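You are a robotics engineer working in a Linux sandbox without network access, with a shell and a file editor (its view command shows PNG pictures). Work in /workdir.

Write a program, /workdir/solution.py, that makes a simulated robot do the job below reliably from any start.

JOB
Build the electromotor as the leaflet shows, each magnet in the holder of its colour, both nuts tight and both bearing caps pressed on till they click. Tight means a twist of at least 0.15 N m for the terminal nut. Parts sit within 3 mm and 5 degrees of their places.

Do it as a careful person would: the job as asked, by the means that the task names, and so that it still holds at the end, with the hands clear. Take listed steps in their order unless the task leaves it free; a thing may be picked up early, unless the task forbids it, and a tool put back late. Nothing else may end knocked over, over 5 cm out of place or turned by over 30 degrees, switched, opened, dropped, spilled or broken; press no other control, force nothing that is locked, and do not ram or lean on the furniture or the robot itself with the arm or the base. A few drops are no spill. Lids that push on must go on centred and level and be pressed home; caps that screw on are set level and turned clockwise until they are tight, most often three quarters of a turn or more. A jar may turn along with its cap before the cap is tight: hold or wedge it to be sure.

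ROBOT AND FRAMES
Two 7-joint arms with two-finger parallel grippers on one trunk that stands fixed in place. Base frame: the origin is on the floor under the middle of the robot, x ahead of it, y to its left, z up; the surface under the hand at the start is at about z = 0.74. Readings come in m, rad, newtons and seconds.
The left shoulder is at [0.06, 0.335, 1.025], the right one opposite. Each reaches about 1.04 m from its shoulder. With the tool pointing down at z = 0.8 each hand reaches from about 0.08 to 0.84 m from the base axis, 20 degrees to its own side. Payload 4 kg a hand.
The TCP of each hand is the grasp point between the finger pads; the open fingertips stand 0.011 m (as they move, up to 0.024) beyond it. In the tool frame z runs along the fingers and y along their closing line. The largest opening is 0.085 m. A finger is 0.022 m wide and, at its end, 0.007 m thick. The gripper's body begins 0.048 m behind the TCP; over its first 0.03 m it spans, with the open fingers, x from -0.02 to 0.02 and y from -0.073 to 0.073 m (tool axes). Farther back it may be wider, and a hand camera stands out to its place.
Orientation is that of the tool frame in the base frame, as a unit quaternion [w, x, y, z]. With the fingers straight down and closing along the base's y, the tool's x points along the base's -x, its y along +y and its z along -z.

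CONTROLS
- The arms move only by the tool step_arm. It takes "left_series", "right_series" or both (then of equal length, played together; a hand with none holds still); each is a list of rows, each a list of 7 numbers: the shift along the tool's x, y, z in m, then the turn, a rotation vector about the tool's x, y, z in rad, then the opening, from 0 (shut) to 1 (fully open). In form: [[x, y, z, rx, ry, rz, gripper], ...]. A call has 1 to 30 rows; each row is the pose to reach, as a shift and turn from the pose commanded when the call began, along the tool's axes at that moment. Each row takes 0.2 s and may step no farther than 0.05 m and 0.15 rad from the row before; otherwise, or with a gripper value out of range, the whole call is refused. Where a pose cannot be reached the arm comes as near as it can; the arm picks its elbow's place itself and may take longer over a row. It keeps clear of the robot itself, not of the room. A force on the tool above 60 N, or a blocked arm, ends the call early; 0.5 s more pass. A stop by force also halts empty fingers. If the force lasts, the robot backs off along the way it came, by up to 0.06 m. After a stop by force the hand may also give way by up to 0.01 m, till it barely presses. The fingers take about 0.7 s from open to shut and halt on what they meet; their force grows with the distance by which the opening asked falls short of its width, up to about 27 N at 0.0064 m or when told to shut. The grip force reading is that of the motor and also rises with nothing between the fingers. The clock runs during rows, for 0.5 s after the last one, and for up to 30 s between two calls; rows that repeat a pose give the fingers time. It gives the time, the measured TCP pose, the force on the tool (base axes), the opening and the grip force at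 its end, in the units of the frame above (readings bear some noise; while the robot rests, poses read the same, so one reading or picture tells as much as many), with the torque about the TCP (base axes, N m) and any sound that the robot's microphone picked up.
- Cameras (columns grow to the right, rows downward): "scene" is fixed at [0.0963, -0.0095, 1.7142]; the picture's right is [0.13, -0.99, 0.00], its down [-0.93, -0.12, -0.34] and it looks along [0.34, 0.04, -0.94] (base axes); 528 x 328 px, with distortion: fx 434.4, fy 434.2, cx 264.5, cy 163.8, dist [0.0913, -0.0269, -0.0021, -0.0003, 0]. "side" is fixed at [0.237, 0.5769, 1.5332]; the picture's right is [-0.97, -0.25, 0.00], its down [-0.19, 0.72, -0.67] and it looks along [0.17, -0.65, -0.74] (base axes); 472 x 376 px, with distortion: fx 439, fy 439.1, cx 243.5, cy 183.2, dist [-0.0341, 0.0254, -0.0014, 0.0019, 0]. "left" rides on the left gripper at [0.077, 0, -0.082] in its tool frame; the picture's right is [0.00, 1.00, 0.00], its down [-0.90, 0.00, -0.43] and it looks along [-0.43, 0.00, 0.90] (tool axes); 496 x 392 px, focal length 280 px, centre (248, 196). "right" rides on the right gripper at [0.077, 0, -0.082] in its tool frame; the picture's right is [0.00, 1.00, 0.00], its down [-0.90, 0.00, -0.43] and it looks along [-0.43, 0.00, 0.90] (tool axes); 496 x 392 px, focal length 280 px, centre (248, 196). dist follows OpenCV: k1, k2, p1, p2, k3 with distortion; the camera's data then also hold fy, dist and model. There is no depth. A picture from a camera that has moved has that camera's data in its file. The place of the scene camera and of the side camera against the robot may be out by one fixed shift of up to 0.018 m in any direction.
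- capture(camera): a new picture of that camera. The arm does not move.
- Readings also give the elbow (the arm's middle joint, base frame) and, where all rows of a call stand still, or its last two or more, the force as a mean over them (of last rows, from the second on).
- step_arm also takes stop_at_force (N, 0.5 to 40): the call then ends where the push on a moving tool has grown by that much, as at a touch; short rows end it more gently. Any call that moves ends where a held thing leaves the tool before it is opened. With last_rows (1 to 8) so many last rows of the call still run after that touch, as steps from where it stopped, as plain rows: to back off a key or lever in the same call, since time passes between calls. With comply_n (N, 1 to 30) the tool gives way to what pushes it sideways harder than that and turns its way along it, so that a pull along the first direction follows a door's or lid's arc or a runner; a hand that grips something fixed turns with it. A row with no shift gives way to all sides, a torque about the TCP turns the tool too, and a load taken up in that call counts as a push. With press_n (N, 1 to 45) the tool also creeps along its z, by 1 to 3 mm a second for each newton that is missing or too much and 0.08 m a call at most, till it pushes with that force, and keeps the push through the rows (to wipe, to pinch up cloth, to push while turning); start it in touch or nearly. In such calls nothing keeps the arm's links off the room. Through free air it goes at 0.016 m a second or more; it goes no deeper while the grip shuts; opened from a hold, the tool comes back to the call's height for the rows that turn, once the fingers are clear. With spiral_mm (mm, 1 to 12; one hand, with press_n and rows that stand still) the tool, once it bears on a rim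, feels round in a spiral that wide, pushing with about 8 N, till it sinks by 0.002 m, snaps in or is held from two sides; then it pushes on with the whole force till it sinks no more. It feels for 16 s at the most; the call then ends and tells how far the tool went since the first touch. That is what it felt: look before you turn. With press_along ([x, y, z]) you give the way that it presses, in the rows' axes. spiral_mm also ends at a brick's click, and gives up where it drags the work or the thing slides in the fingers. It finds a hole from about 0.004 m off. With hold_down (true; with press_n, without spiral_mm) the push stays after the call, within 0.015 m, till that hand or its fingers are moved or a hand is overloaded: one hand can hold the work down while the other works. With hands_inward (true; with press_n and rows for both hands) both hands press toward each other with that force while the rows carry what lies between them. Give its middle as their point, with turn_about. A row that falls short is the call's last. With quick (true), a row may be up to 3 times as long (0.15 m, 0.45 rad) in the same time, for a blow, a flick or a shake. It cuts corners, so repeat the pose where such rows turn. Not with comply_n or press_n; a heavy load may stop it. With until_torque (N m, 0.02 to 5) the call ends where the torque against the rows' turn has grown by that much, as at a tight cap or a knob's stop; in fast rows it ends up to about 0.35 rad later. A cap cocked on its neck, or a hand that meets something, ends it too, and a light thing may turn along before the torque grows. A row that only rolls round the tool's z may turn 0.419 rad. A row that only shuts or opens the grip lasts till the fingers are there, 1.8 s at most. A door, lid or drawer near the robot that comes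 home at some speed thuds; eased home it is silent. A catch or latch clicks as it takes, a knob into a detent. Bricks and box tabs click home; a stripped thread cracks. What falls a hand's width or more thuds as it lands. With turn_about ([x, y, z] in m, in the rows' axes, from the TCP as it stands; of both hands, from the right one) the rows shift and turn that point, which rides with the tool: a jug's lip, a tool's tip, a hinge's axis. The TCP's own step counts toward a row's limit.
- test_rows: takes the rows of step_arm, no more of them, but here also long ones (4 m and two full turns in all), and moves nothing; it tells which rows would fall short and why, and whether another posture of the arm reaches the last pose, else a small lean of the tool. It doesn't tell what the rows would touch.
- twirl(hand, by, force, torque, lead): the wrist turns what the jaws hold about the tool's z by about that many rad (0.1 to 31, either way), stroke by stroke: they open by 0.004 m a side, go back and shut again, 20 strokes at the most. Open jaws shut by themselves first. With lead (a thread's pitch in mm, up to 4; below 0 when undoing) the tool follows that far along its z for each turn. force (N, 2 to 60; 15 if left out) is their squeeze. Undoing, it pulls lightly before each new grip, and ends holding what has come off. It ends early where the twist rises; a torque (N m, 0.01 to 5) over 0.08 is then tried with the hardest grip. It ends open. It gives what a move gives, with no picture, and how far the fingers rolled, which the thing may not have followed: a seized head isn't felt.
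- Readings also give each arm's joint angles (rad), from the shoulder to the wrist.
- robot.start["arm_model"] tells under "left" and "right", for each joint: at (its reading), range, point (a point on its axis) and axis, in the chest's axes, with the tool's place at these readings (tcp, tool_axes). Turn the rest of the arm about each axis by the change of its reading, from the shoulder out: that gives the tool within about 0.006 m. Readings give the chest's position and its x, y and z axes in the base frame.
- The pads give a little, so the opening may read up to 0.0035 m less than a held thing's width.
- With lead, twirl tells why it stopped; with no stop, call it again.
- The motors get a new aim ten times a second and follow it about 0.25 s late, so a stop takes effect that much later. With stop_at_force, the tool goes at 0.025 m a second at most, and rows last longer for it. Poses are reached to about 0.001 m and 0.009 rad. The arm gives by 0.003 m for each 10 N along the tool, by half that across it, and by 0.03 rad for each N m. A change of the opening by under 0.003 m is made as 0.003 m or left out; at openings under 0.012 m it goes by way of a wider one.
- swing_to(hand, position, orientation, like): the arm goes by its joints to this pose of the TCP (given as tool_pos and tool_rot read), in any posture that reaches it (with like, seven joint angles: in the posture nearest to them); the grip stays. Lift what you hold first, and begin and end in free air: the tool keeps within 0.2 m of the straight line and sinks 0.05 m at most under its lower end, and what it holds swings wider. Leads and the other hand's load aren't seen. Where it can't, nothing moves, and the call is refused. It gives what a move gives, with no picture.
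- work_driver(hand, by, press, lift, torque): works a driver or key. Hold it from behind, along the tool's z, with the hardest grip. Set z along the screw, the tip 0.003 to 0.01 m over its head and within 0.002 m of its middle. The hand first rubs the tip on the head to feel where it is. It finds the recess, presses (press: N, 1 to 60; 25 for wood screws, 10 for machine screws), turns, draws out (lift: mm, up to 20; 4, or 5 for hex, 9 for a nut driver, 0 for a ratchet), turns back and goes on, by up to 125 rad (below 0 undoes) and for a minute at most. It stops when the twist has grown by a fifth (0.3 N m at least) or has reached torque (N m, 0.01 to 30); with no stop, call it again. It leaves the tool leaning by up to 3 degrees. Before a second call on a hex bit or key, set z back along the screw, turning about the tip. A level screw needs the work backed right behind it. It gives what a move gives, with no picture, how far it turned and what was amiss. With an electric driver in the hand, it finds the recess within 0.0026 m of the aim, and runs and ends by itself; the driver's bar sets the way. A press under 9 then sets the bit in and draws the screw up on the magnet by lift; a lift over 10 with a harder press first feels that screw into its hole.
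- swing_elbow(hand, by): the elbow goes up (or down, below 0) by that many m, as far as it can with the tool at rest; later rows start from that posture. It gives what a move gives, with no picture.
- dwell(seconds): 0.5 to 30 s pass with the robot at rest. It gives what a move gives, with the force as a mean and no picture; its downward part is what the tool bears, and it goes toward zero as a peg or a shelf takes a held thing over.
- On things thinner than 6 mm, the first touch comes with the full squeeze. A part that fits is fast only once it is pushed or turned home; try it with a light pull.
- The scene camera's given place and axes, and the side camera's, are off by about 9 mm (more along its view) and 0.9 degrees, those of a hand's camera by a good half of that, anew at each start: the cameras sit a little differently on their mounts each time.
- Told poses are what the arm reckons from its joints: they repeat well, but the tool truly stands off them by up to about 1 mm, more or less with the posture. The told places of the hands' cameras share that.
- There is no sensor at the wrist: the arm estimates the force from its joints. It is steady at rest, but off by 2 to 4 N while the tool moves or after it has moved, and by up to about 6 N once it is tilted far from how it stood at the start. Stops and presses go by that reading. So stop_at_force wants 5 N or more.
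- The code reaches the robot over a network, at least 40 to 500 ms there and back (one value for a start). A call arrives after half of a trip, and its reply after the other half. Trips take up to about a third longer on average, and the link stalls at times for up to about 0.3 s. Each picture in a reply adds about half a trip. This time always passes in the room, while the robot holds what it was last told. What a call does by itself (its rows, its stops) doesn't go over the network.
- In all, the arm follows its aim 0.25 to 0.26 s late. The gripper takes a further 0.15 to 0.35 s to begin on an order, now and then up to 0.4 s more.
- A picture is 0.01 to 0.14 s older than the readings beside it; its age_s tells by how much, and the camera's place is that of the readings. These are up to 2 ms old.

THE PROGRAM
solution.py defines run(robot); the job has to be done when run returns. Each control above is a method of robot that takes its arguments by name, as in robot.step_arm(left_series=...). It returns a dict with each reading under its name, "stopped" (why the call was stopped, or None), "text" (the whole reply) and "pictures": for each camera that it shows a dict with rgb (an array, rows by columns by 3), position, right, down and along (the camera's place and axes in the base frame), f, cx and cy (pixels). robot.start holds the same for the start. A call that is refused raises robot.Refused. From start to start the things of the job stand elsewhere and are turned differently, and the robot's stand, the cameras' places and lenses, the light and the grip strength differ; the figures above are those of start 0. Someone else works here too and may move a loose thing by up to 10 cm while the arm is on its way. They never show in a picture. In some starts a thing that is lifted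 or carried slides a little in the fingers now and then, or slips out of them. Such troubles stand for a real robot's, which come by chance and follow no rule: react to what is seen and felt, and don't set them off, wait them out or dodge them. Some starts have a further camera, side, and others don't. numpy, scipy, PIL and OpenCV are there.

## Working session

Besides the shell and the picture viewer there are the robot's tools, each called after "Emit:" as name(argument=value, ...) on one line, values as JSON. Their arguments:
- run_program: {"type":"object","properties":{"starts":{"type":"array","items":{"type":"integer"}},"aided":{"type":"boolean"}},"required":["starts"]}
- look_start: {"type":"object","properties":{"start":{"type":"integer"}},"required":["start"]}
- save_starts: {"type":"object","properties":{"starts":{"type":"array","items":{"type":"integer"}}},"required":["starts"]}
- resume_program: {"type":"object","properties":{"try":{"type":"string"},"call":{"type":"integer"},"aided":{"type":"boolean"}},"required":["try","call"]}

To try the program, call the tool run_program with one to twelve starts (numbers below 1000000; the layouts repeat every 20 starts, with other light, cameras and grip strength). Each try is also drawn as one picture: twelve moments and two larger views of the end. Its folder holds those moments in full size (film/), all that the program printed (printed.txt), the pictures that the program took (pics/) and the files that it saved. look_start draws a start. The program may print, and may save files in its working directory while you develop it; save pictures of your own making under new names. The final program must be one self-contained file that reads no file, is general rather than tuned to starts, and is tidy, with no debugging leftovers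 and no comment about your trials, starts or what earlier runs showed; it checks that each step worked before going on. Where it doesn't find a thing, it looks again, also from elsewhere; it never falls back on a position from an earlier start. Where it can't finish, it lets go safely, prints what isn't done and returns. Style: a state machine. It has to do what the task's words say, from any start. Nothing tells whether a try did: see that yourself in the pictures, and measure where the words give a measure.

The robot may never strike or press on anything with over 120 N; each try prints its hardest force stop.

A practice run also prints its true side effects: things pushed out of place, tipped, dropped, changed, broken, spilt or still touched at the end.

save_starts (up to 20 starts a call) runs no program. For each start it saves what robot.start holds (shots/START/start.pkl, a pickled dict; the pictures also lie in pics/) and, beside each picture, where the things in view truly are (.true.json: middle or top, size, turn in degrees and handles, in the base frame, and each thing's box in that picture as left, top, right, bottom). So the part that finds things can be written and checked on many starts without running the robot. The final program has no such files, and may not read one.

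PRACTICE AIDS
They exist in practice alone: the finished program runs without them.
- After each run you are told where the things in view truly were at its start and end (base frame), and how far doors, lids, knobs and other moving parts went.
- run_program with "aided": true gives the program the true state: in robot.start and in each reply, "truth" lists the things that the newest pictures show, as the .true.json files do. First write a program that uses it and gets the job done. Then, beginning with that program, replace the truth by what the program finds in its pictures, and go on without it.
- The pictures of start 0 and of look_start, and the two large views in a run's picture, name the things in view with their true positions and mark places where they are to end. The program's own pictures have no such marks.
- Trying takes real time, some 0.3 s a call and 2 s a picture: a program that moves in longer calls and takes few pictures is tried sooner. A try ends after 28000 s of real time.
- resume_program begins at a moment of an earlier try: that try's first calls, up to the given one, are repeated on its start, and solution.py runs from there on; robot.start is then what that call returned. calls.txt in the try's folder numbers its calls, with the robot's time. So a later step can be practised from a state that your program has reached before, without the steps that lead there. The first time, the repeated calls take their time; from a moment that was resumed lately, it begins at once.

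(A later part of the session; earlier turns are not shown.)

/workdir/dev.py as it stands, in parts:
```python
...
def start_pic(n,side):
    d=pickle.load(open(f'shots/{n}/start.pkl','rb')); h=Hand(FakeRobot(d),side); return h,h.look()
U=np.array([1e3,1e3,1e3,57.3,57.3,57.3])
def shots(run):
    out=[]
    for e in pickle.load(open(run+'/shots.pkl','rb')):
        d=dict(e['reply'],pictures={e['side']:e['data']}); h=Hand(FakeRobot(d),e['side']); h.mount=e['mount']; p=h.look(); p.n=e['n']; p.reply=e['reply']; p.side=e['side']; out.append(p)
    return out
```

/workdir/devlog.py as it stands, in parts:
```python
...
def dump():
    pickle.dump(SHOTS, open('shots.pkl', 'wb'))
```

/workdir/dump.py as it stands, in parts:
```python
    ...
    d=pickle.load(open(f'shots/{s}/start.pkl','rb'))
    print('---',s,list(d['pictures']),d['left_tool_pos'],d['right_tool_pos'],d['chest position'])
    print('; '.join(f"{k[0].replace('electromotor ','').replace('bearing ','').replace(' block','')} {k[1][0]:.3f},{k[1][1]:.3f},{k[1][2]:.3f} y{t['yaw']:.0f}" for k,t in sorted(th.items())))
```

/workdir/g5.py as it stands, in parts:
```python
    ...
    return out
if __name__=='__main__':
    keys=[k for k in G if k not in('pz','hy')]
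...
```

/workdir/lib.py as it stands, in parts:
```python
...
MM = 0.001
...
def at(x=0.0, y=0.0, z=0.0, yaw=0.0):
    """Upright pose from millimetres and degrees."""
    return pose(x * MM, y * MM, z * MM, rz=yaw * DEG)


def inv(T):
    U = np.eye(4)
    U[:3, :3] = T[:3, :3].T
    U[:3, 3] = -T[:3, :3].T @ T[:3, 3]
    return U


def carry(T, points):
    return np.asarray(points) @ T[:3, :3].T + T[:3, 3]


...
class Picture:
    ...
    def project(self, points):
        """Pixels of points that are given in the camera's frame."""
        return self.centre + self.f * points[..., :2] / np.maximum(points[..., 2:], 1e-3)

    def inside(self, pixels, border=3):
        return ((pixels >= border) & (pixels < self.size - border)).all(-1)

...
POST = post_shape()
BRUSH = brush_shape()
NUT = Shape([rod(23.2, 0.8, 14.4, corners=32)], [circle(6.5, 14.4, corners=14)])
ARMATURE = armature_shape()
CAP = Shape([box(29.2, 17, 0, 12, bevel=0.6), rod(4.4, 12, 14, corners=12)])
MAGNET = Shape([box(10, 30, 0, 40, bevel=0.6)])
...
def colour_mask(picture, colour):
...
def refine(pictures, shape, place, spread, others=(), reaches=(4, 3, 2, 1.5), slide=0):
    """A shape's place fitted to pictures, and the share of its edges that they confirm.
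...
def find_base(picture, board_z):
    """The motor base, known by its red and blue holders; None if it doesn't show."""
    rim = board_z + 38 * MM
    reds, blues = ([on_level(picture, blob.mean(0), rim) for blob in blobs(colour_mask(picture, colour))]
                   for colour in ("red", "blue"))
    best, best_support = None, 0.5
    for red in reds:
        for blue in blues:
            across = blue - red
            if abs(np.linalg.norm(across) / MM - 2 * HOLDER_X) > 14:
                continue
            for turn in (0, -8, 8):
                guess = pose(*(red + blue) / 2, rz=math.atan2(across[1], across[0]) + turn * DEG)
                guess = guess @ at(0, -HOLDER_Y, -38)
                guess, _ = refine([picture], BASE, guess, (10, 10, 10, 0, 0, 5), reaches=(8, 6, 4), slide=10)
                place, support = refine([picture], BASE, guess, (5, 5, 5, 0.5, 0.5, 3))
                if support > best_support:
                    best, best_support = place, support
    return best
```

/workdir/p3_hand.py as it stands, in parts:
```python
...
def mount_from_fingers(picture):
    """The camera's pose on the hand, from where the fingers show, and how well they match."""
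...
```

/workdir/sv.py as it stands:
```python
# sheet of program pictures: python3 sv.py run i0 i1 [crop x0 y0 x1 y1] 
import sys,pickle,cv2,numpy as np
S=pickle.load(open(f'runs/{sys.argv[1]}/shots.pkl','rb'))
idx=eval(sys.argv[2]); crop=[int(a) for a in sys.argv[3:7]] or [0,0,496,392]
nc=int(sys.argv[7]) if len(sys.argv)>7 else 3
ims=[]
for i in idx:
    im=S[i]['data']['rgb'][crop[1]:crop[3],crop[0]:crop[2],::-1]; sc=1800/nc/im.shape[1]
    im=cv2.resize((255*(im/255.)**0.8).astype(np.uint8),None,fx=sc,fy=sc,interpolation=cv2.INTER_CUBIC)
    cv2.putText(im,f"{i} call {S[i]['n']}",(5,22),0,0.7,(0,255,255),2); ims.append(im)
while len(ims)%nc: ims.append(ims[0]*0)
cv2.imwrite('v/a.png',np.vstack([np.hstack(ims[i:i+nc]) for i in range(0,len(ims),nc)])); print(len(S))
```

View /workdir/v/a.png

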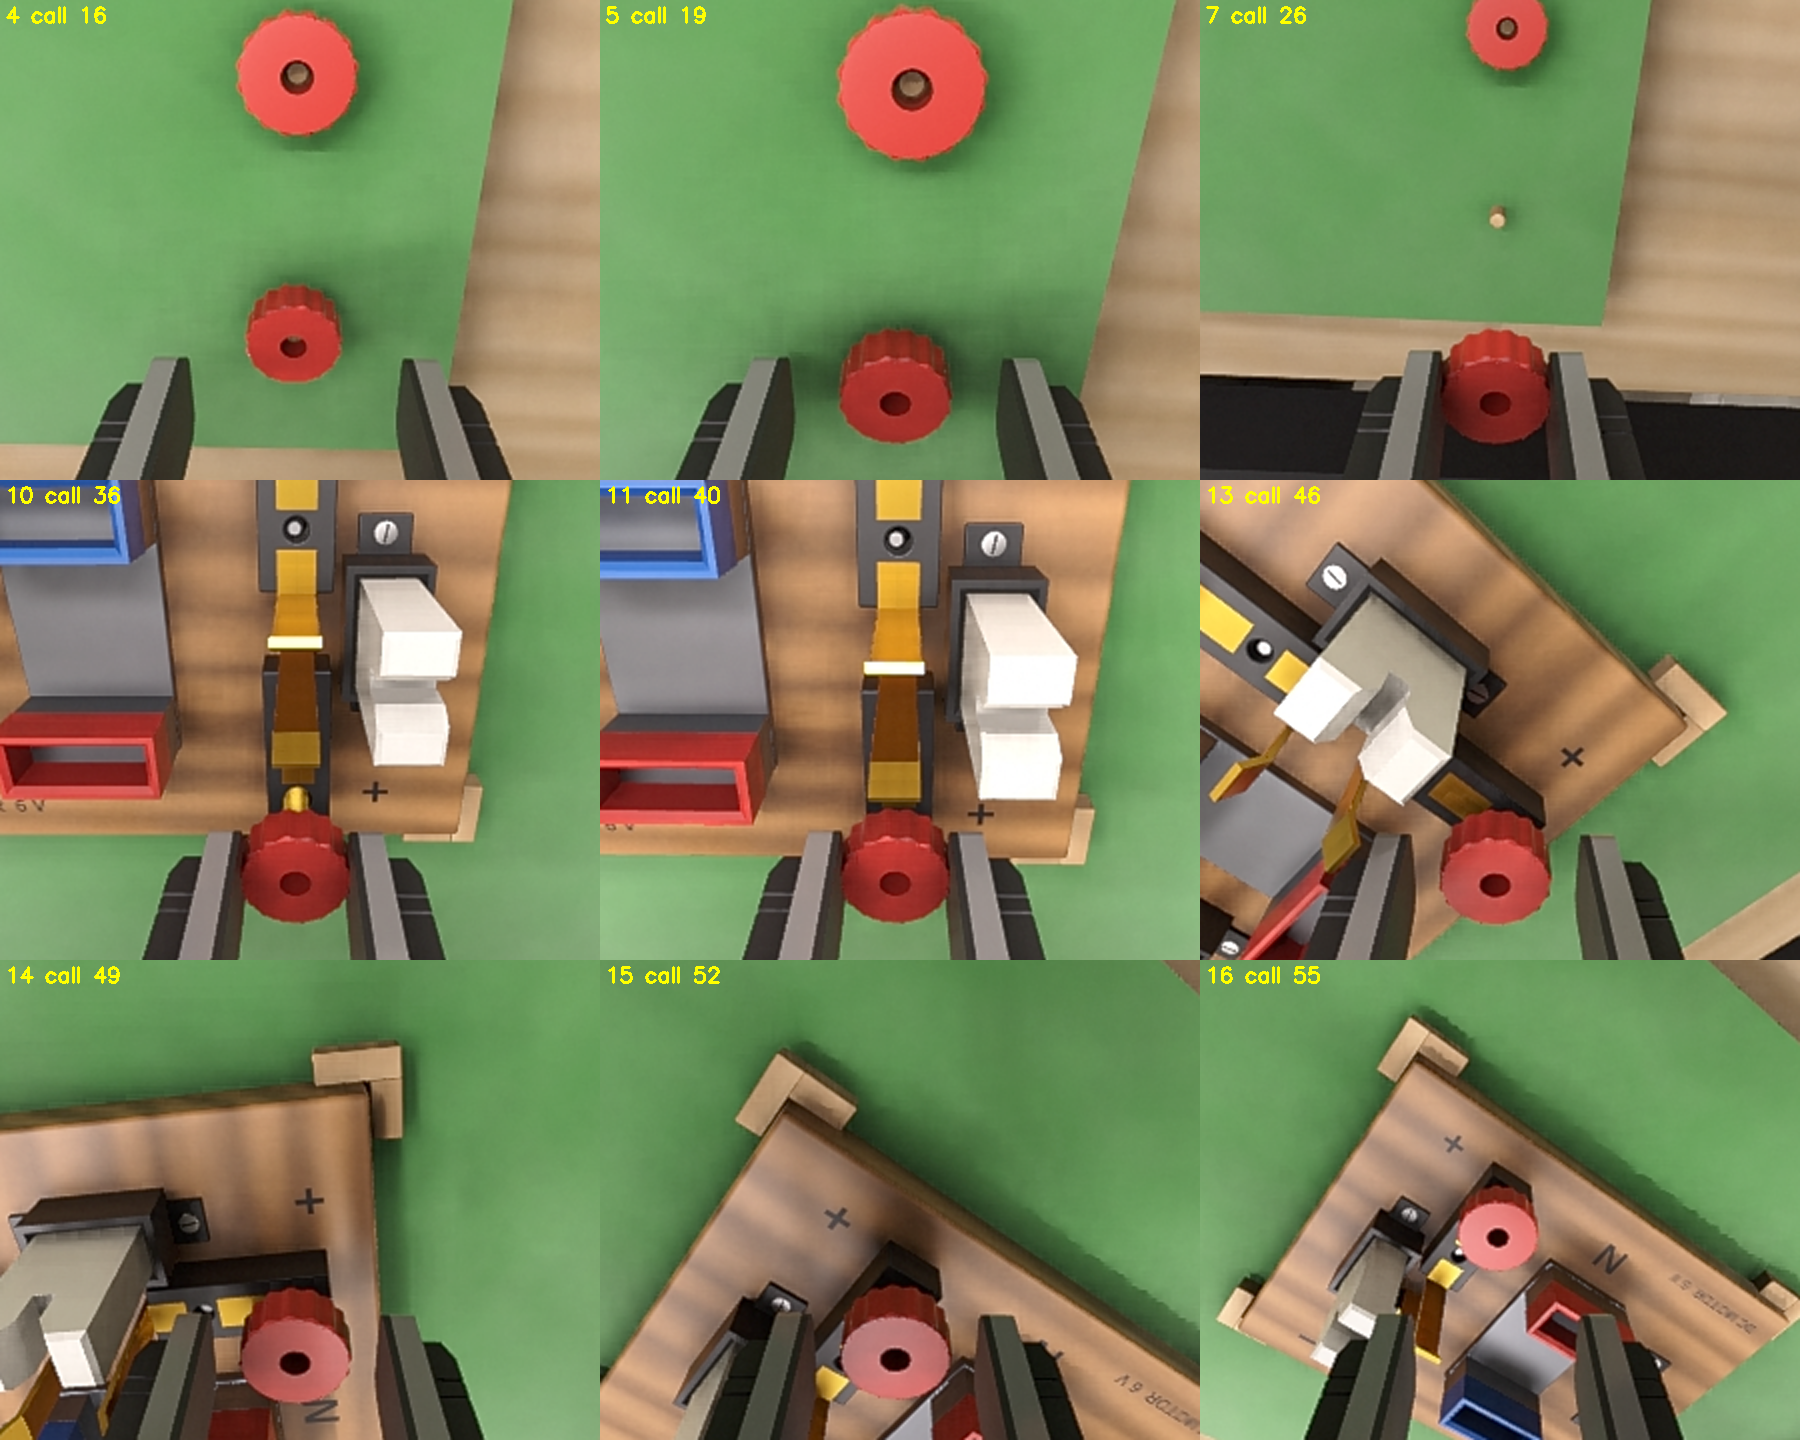

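```bash
cd /workdir && cat >> dev.py <<'EOF'

def truth(n):
    import json,glob
    out={}
    for f in sorted(glob.glob(f'shots/{n}/pics/*.true.json')):
        for t in json.load(open(f))['things']: out[(t['name'],tuple(t['centre']))]=t
    return list(out.values())
EOF
python3 - <<'EOF'
from dev import *
ims=[]
for n in range(20):
    d=pickle.load(open(f'shots/{n}/start.pkl','rb'))
    ims.append(cv2.resize(d['pictures']['left' if n%2==0 else 'right']['rgb'][...,::-1],(372,294),interpolation=cv2.INTER_AREA))
    t=truth(n)
    b=[x for x in t if x['name']=='motor base'][0]; l=[x for x in t if 'leaflet' in x['name']]
    print(n,b['centre'][:2],[(np.round(np.subtract(x['centre'],b['centre'])[:2]*1e3),x['yaw']) for x in l],np.round(d['left_tool_pos'],2),np.round(d['right_tool_pos'],2),list(d['pictures']),len(t))
cv2.imwrite('v/a.png',np.vstack([np.hstack(ims[i:i+5]) for i in range(0,20,5)]))
EOF
```

```text
0 [0.42, 0.035] [(array([ 307., -100.]), -97.0)] [0.41 0.2  1.11] [ 0.49 -0.23  1.02] ['scene', 'right', 'left', 'side'] 14
1 [0.47, -0.065] [] [0.44 0.14 1.08] [ 0.44 -0.32  1.06] ['scene', 'right', 'left', 'side'] 13
2 [0.47, -0.015] [] [0.42 0.19 1.08] [ 0.46 -0.29  1.08] ['scene', 'right', 'left', 'side'] 13
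3 [0.42, 0.035] [(array([312., 107.]), -101.0)] [0.5  0.22 1.05] [ 0.5  -0.21  1.01] ['scene', 'right', 'left', 'side'] 14
4 [0.52, 0.085] [] [0.47 0.27 1.02] [ 0.44 -0.12  1.06] ['scene', 'right', 'left', 'side'] 13
5 [0.42, -0.015] [(array([284., 116.]), -93.0)] [0.43 0.16 1.07] [ 0.5  -0.21  1.01] ['scene', 'right', 'left', 'side'] 14
6 [0.42, 0.035] [(array([280.,  49.]), -91.0)] [0.43 0.16 1.11] [ 0.5  -0.21  1.03] ['scene', 'right', 'left', 'side'] 14
7 [0.47, -0.015] [(array([323.,  69.]), -79.0)] [0.44 0.12 1.06] [ 0.47 -0.28  1.06] ['scene', 'right', 'left', 'side'] 14
8 [0.42, 0.035] [(array([319., -68.]), -90.0)] [0.49 0.23 1.01] [ 0.44 -0.14  1.07] ['scene', 'right', 'left', 'side'] 14
9 [0.47, 0.035] [(array([294.,  77.]), -90.0)] [0.42 0.18 1.07] [ 0.5  -0.22  1.03] ['scene', 'right', 'left', 'side'] 14
10 [0.52, -0.015] [] [0.44 0.15 1.07] [ 0.43 -0.16  1.07] ['scene', 'right', 'left', 'side'] 13
11 [0.42, 0.085] [(array([300., -40.]), -94.0)] [0.46 0.28 1.08] [ 0.45 -0.07  1.03] ['scene', 'right', 'left', 'side'] 14
12 [0.42, 0.085] [(array([307., -45.]), -89.0)] [0.45 0.31 1.1 ] [ 0.45 -0.07  1.06] ['scene', 'right', 'left', 'side'] 14
13 [0.47, -0.015] [(array([290., -62.]), -91.0)] [0.49 0.23 1.02] [ 0.42 -0.18  1.08] ['scene', 'right', 'left', 'side'] 14
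14 [0.47, 0.035] [(array([315., 114.]), -89.0)] [0.47 0.27 1.05] [ 0.43 -0.16  1.12] ['scene', 'right', 'left', 'side'] 14
15 [0.42, 0.135] [(array([323., -76.]), -106.0)] [0.45 0.36 1.03] [ 0.46 -0.07  1.07] ['scene', 'right', 'left', 'side'] 14
16 [0.42, 0.035] [(array([328.,   8.]), -108.0)] [0.47 0.27 1.01] [ 0.51 -0.19  1.02] ['scene', 'right', 'left', 'side'] 14
17 [0.47, 0.135] [(array([320.,  82.]), -106.0)] [0.46 0.29 1.09] [ 0.37 -0.03  1.01] ['scene', 'right', 'left', 'side'] 14
18 [0.42, -0.065] [(array([296., -89.]), -88.0)] [0.45 0.08 1.07] [ 0.44 -0.31  1.07] ['scene', 'right', 'left', 'side'] 14
19 [0.47, -0.015] [(array([309., -59.]), -80.0)] [0.51 0.18 1.05] [ 0.42 -0.19  1.07] ['scene', 'right', 'left', 'side'] 14
```

View /workdir/v/a.png

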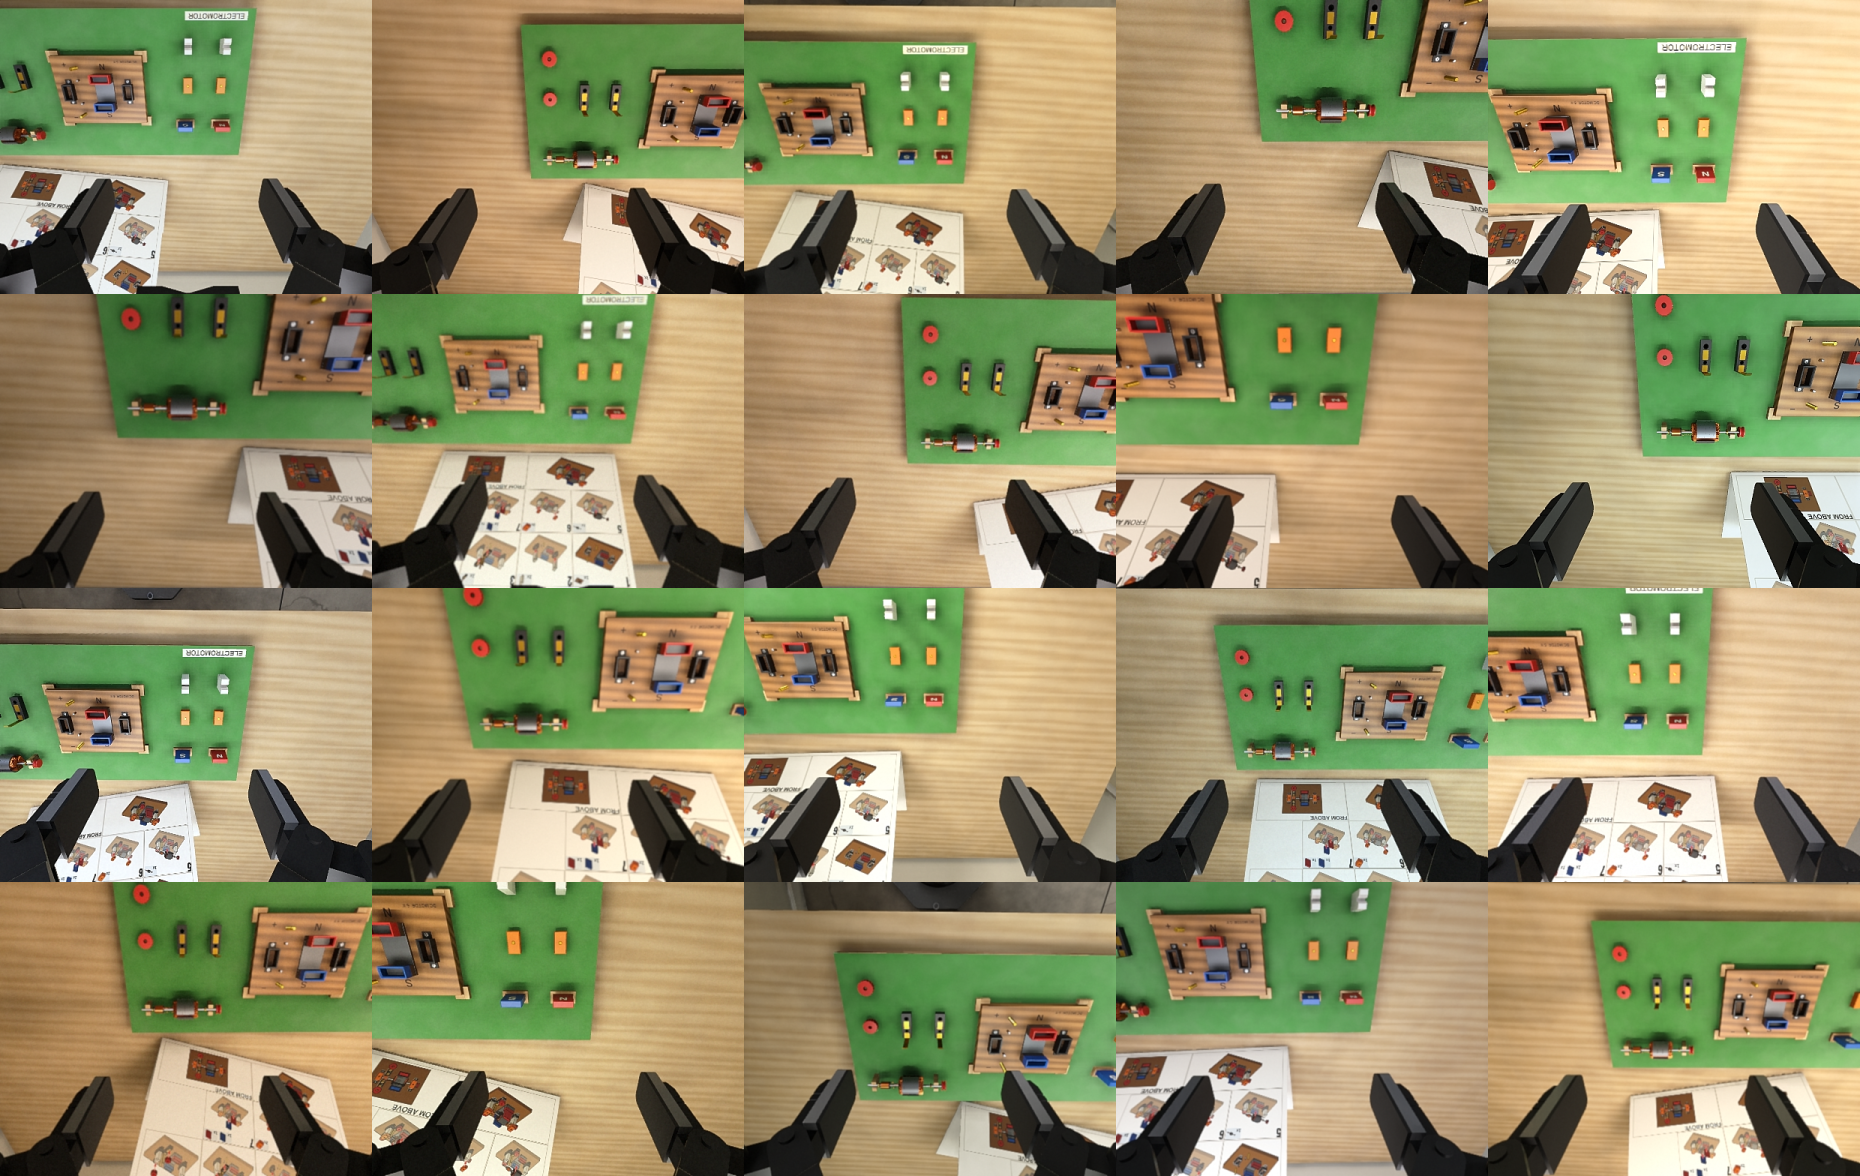

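```bash
cd /workdir && python3 sv.py 013_start0 "[9,13,14,15,21,23,24,30,32]" 60 40 440 340; cat mont.py crop.py; ls v
```

```text
import sys,pickle,cv2,numpy as np
log=pickle.load(open(sys.argv[1]+'/log.pkl','rb'))
idx=[int(a) for a in sys.argv[2].split(',')] if sys.argv[2]!='all' else range(len(log))
sc=float(sys.argv[3]); nc=int(sys.argv[4]); rot=len(sys.argv)>5
ims=[]
for i in idx:
    im=log[i][1]['rgb'][...,::-1]
    if rot: im=im[::-1,::-1]
    im=cv2.resize(im,(int(496*sc),int(392*sc)),interpolation=cv2.INTER_CUBIC)
    cv2.putText(im,f'{i} {log[i][0]}',(5,18),0,0.6,(255,0,255),2); ims.append(im)
while len(ims)%nc: ims.append(ims[0]*0)
cv2.imwrite('v/a.png',np.vstack([np.hstack(ims[i:i+nc]) for i in range(0,len(ims),nc)]))
import sys,pickle,cv2,numpy as np
log=pickle.load(open(sys.argv[1]+'/log.pkl','rb'))
idx=[int(a) for a in sys.argv[2].split(',')]
w,h=int(sys.argv[3]),int(sys.argv[4]); sc=float(sys.argv[5]); nc=int(sys.argv[6])
cx,cy=(int(sys.argv[7]),int(sys.argv[8])) if len(sys.argv)>7 else (248,196)
ims=[]
for i in idx:
    im=log[i][1]['rgb'][cy-h//2:cy+h//2,cx-w//2:cx+w//2][::-1,::-1,::-1]
    im=cv2.resize(im,None,fx=sc,fy=sc,interpolation=cv2.INTER_CUBIC)
    cv2.putText(im,f'{i} {log[i][0]}',(5,18),0,0.6,(255,0,255),2); ims.append(im)
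while len(ims)%nc: ims.append(ims[0]*0)
cv2.imwrite('v/a.png',np.vstack([np.hstack(ims[i:i+nc]) for i in range(0,len(ims),nc)]))
a.png
b.pngTraceback (most recent call last):
  File "/workdir/sv.py", line 8, in <module>
    im=S[i]['data']['rgb'][crop[1]:crop[3],crop[0]:crop[2],::-1]; sc=1800/nc/im.shape[1]
       ~^^^
IndexError: list index out of range
```

View /workdir/v/a.png

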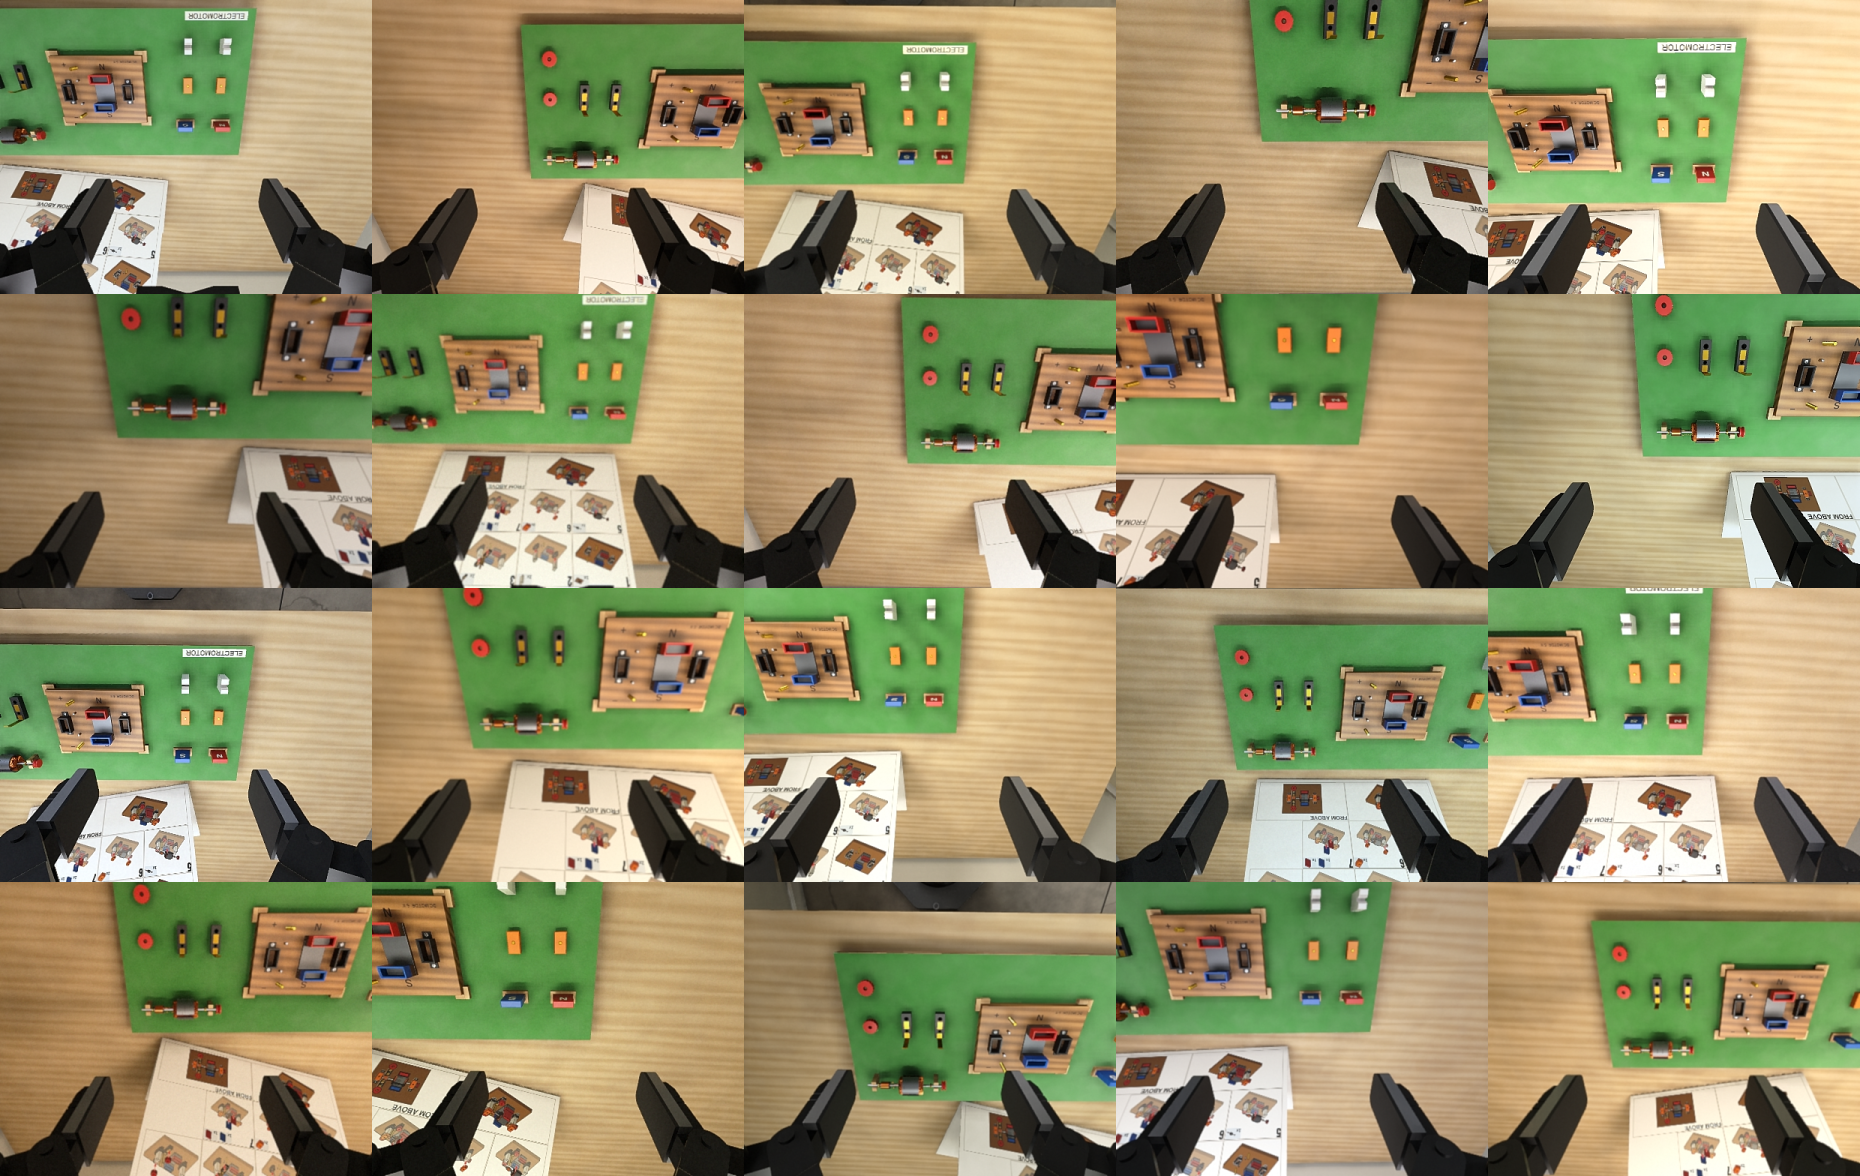

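```bash
cd /workdir && python3 sv.py 013_start0 "[9,12,13,14,18,21,22,27,-1]" 60 40 440 340; cp v/a.png v/b.png; python3 mont.py runs/002_start0 all 1.25 3 r
```

```text
32
```

View /workdir/v/b.png

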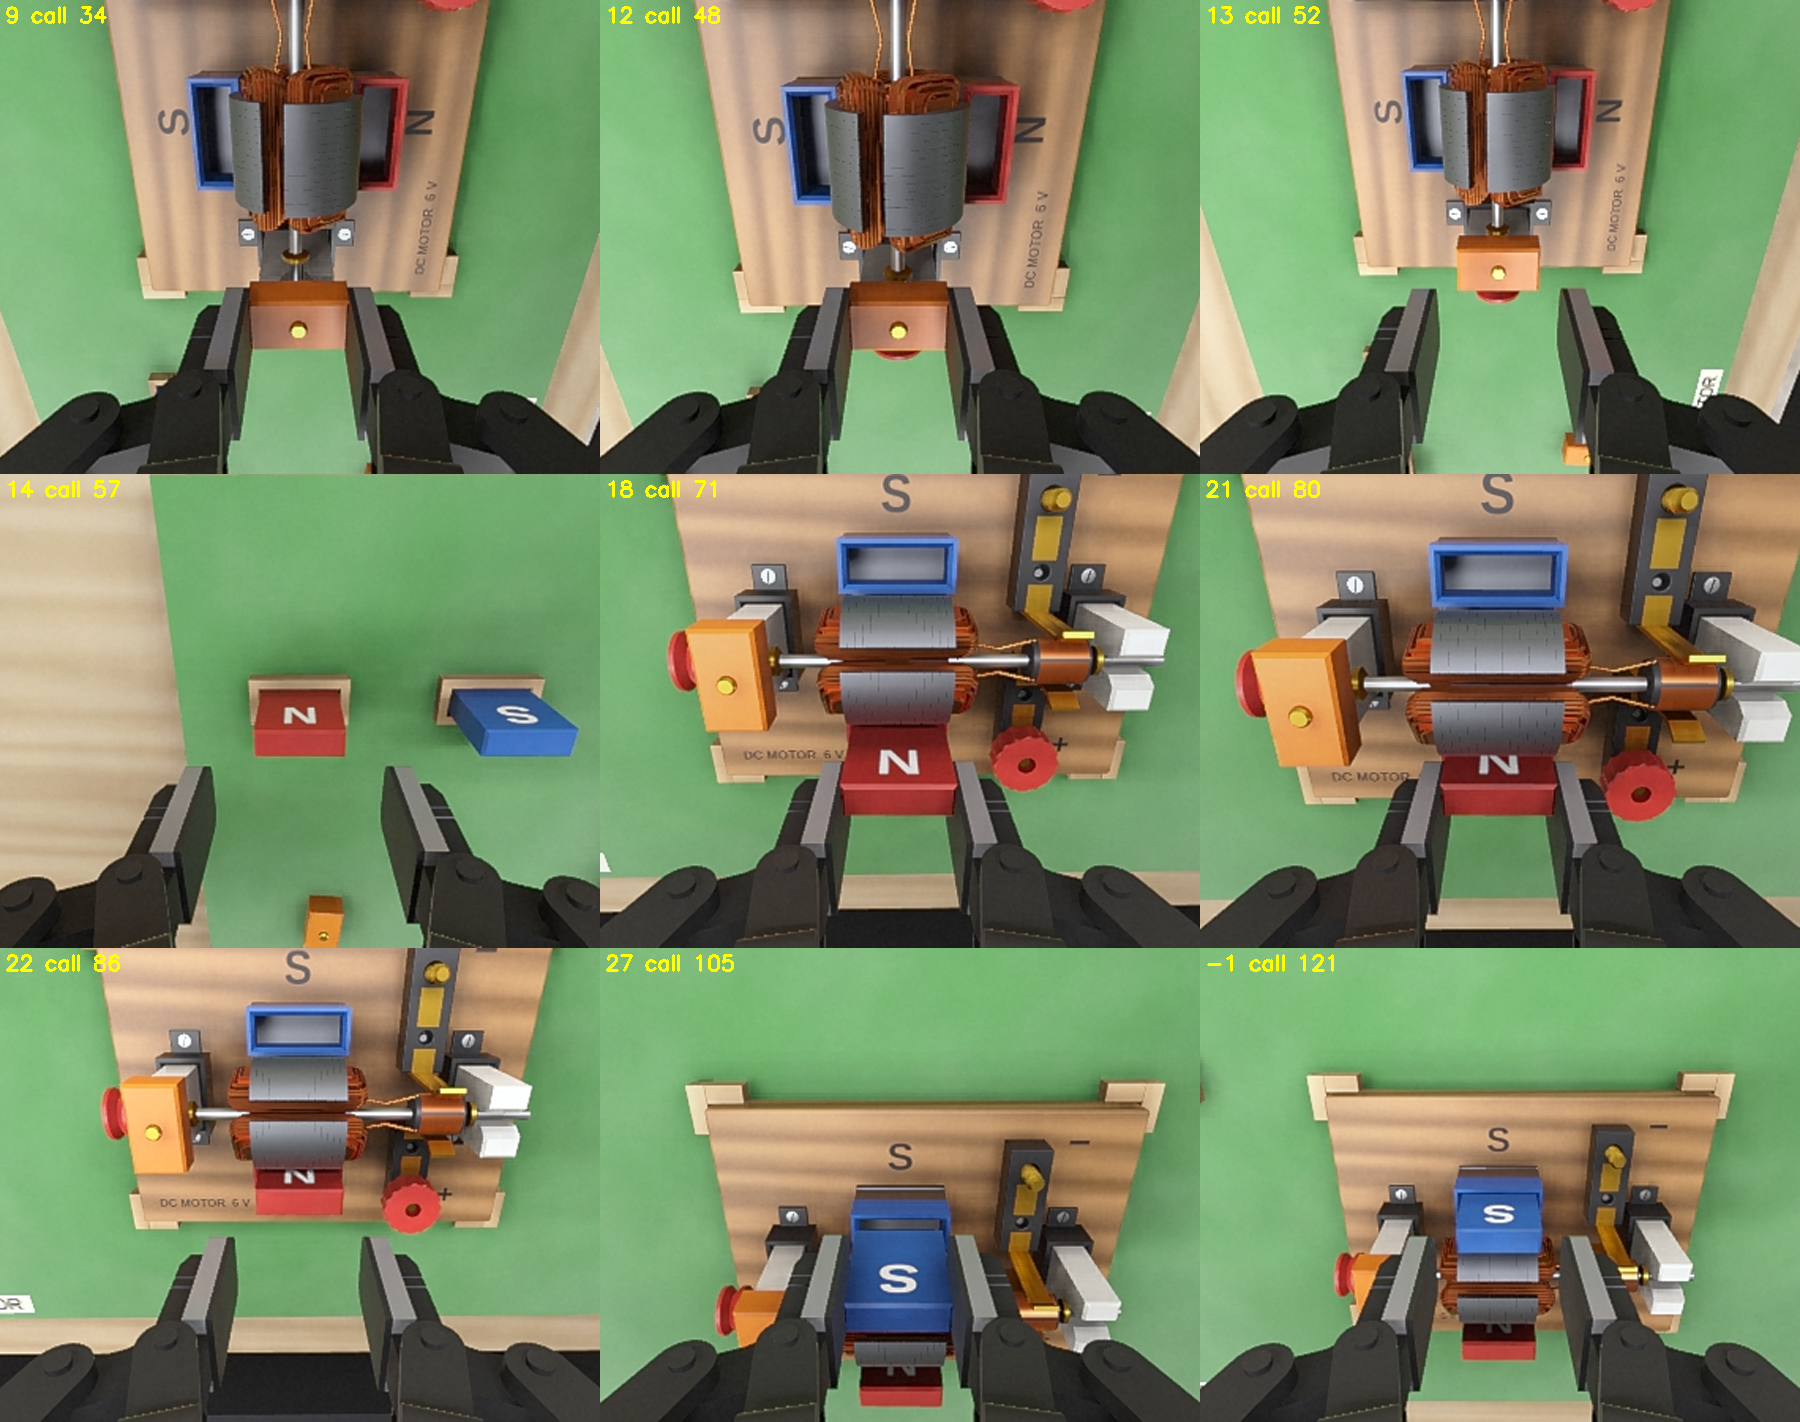

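View /workdir/v/a.png

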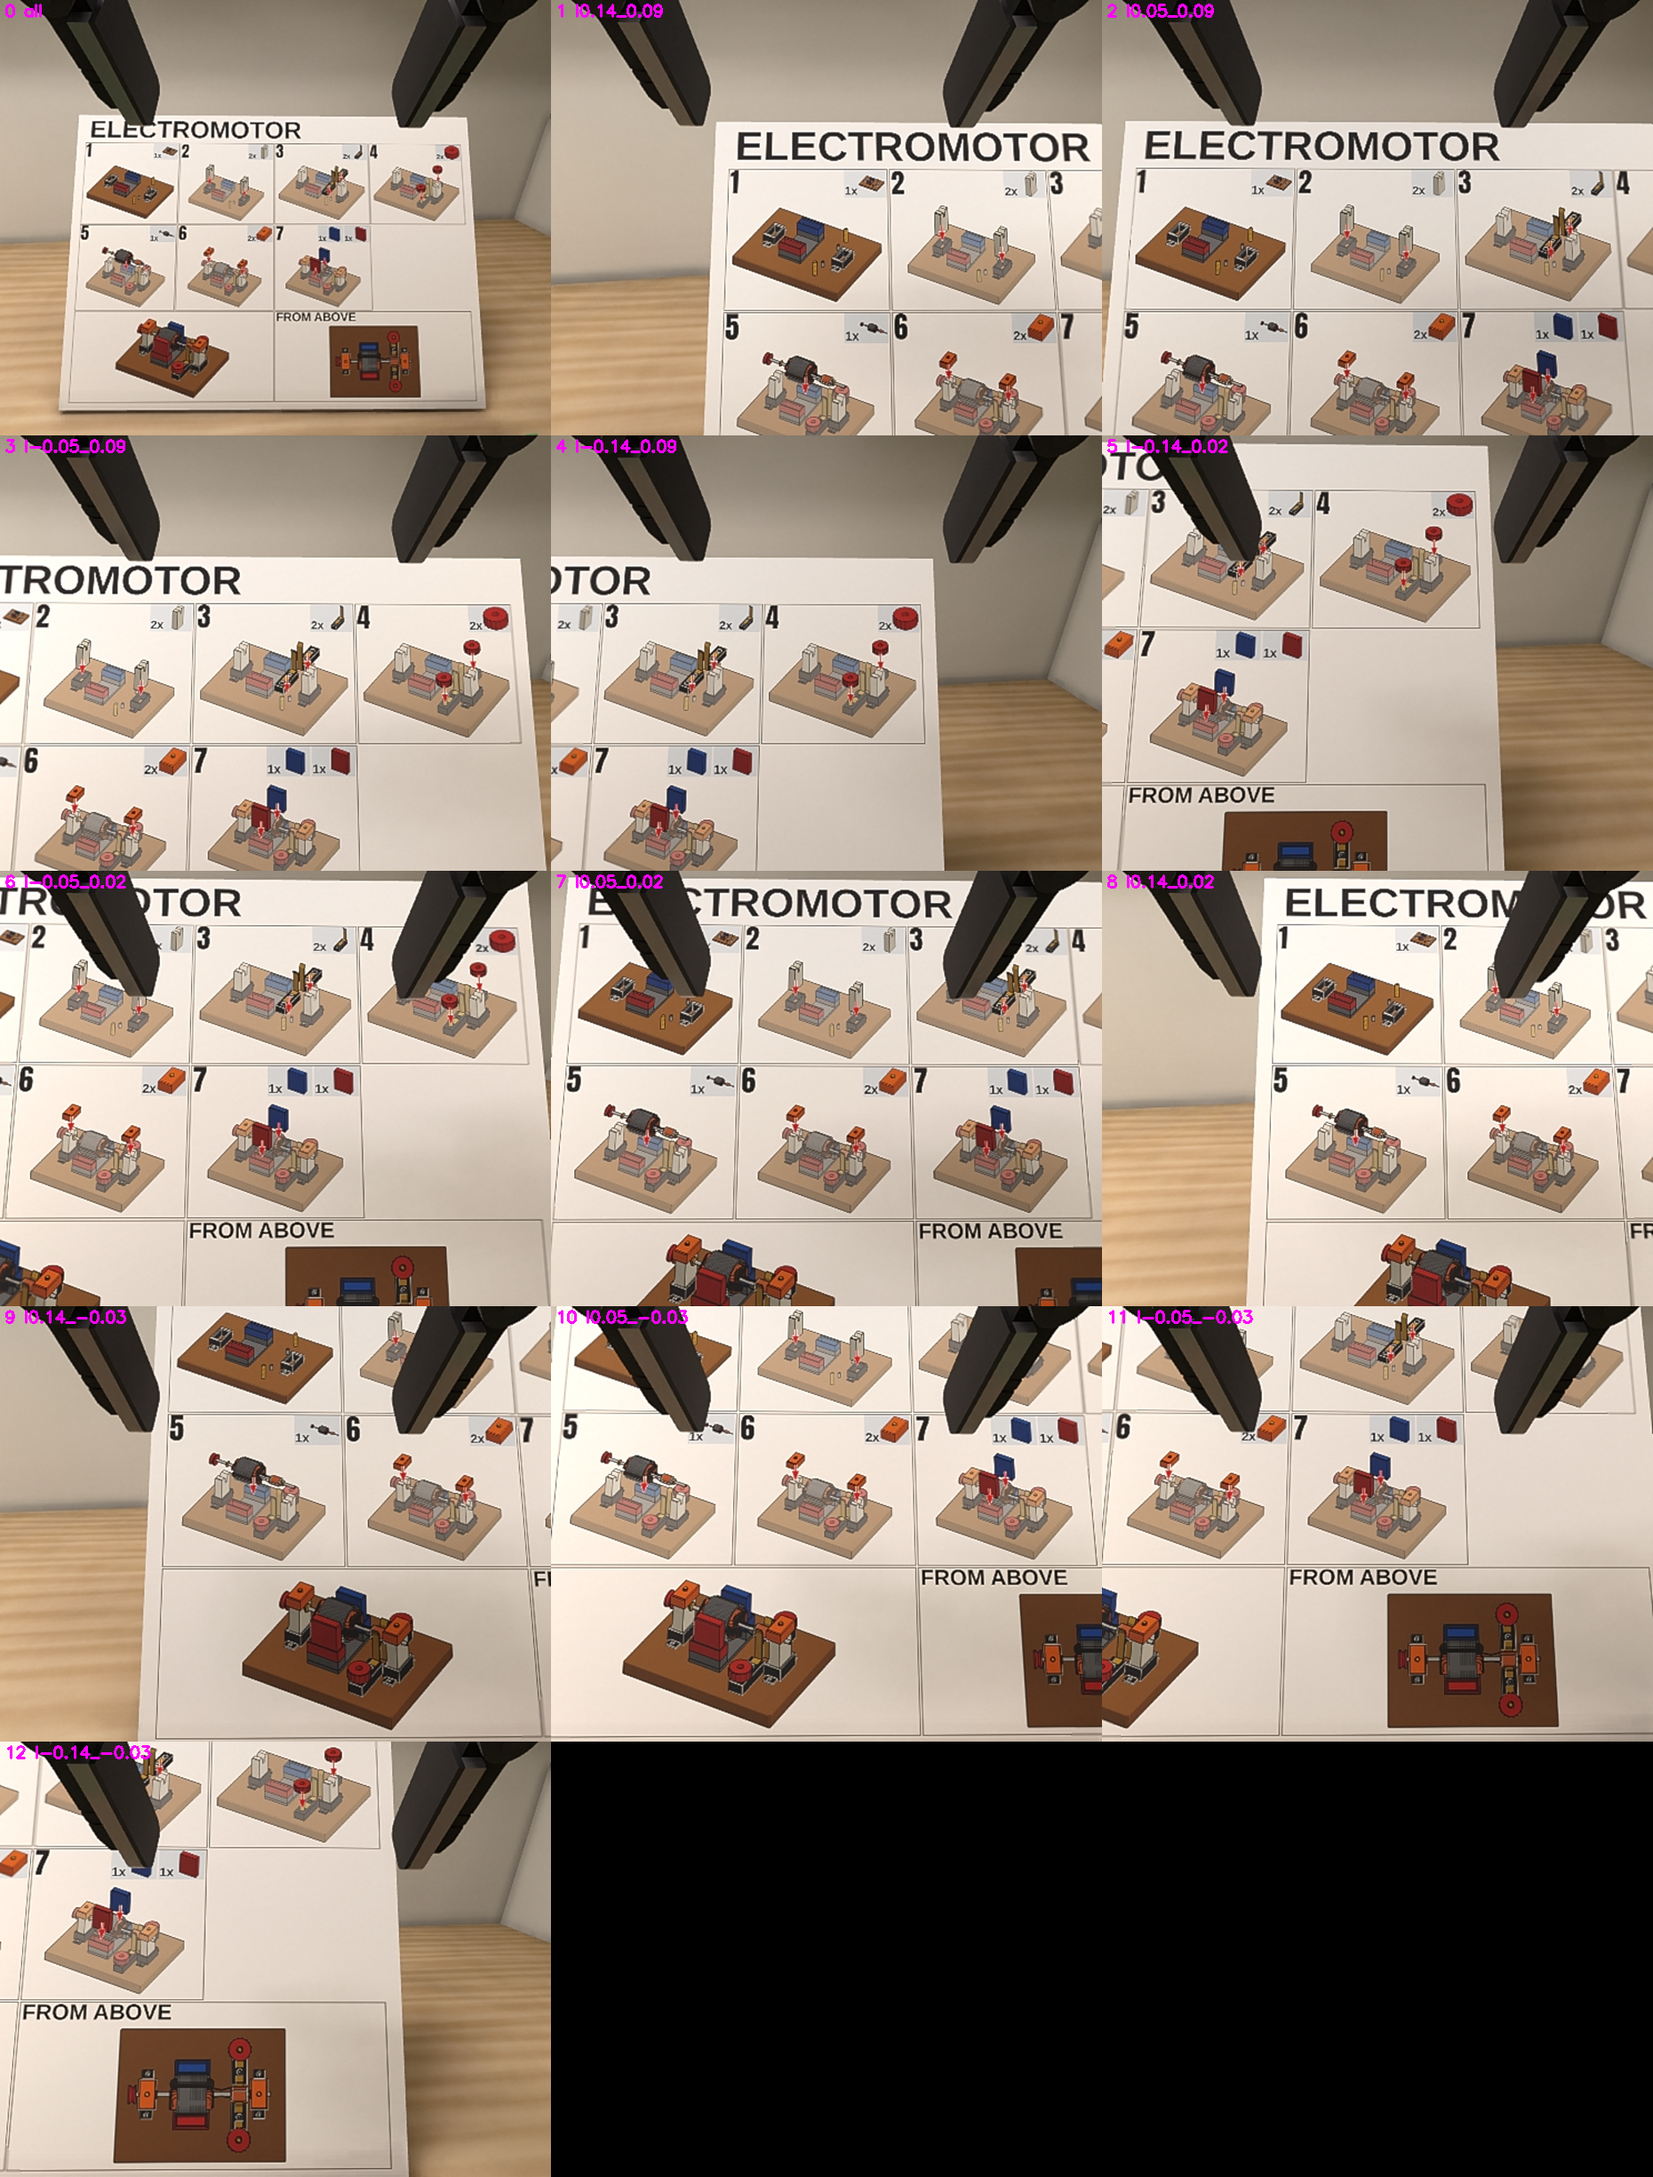

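```bash
cd /workdir && cat > c1.py <<'EOF'
from dev import *
import os
KIN={'bearing post':(POST,0),'brush holder':(BRUSH,0),'terminal nut':(NUT,0),'wound armature':(ARMATURE,22),'bearing cap':(CAP,0),'red magnet block':(MAGNET,0),'blue magnet block':(MAGNET,0)}
if not os.path.exists('mounts.pkl'):
    M={}
    for n in range(20):
        for side in ('left','right'):
            h,p=start_pic(n,side); M[n,side]=mount_from_fingers(p)[0]
    pickle.dump(M,open('mounts.pkl','wb'))
M=pickle.load(open('mounts.pkl','rb'))
def sil(p,shape,T):
    m=np.zeros(p.rgb.shape[:2],np.uint8); px=p.project(carry(inv(p.camera)@T,shape.edges[:,0]))
    cv2.fillConvexPoly(m,cv2.convexHull(np.rint(px).astype(np.int32)),1); return cv2.erode(m,np.ones((3,3)))>0, p.inside(px).all()
if __name__=='__main__':
  import matplotlib; matplotlib.use('Agg'); import matplotlib.pyplot as plt
  S={}
  for n in range(20):
    for side in ('left','right'):
        h,p=start_pic(n,side); p.camera=p.hand@M[n,side]
        g=colour_mask(p,'green'); G=np.median(p.smooth[g],0); 
        if side=='left': print(n,G)
        N=p.smooth*np.array([80,145,65])/G
        for t in truth(n):
            if t['name'] in KIN and t['name']!='wound armature':
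                sh,z=KIN[t['name']]; T=at(*np.array(t['centre'][:2])*1e3,765+z)
                if not sil(p,sh,T)[1]: continue
                T,s=refine([p],sh,T,(6,6,0,0,0,3),slide=8); m,ok=sil(p,sh,T)
                if s>0.6 and m.sum()>30: px=N[m]; S.setdefault(t['name'],[]).append(px[np.random.choice(len(px),40)])
            if t['name']=='motor base':
                b=at(*np.array(t['centre'][:2])*1e3,765)
                for nm,pts in (('plate',[(x,y,16) for x in (-52,52) for y in (-70,-60,30,45,60)]),('table',[(x,y,-25) for x in (-170,0,100) for y in (-360,-420,330,400)])):
                    px=p.project(carry(inv(p.camera)@b,np.array(pts)*MM)); px=px[p.inside(px)&(px[:,1]<240)].astype(int)
                    S.setdefault(nm,[]).append(N[px[:,1],px[:,0]])
  fig,ax=plt.subplots(1,2,figsize=(18,9))
  for k,v in S.items():
    v=np.vstack(v)+8; l=np.log(v); ax[0].scatter(l[:,0]-l[:,1],l[:,1]-l[:,2],s=4,label=k); ax[1].scatter(l[:,0]-l[:,2],v.max(1),s=4,label=k)
  ax[0].legend(markerscale=4); ax[0].grid(); ax[1].grid(); plt.tight_layout(); plt.savefig('v/a.png',dpi=90)
EOF
time python3 c1.py
```

```text
Traceback (most recent call last):
  File "/workdir/c1.py", line 15, in <module>
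    import matplotlib; matplotlib.use('Agg'); import matplotlib.pyplot as plt
    ^^^^^^^^^^^^^^^^^
ModuleNotFoundError: No module named 'matplotlib'

real	0m13.799s
user	0m13.918s
sys	0m0.068s
```

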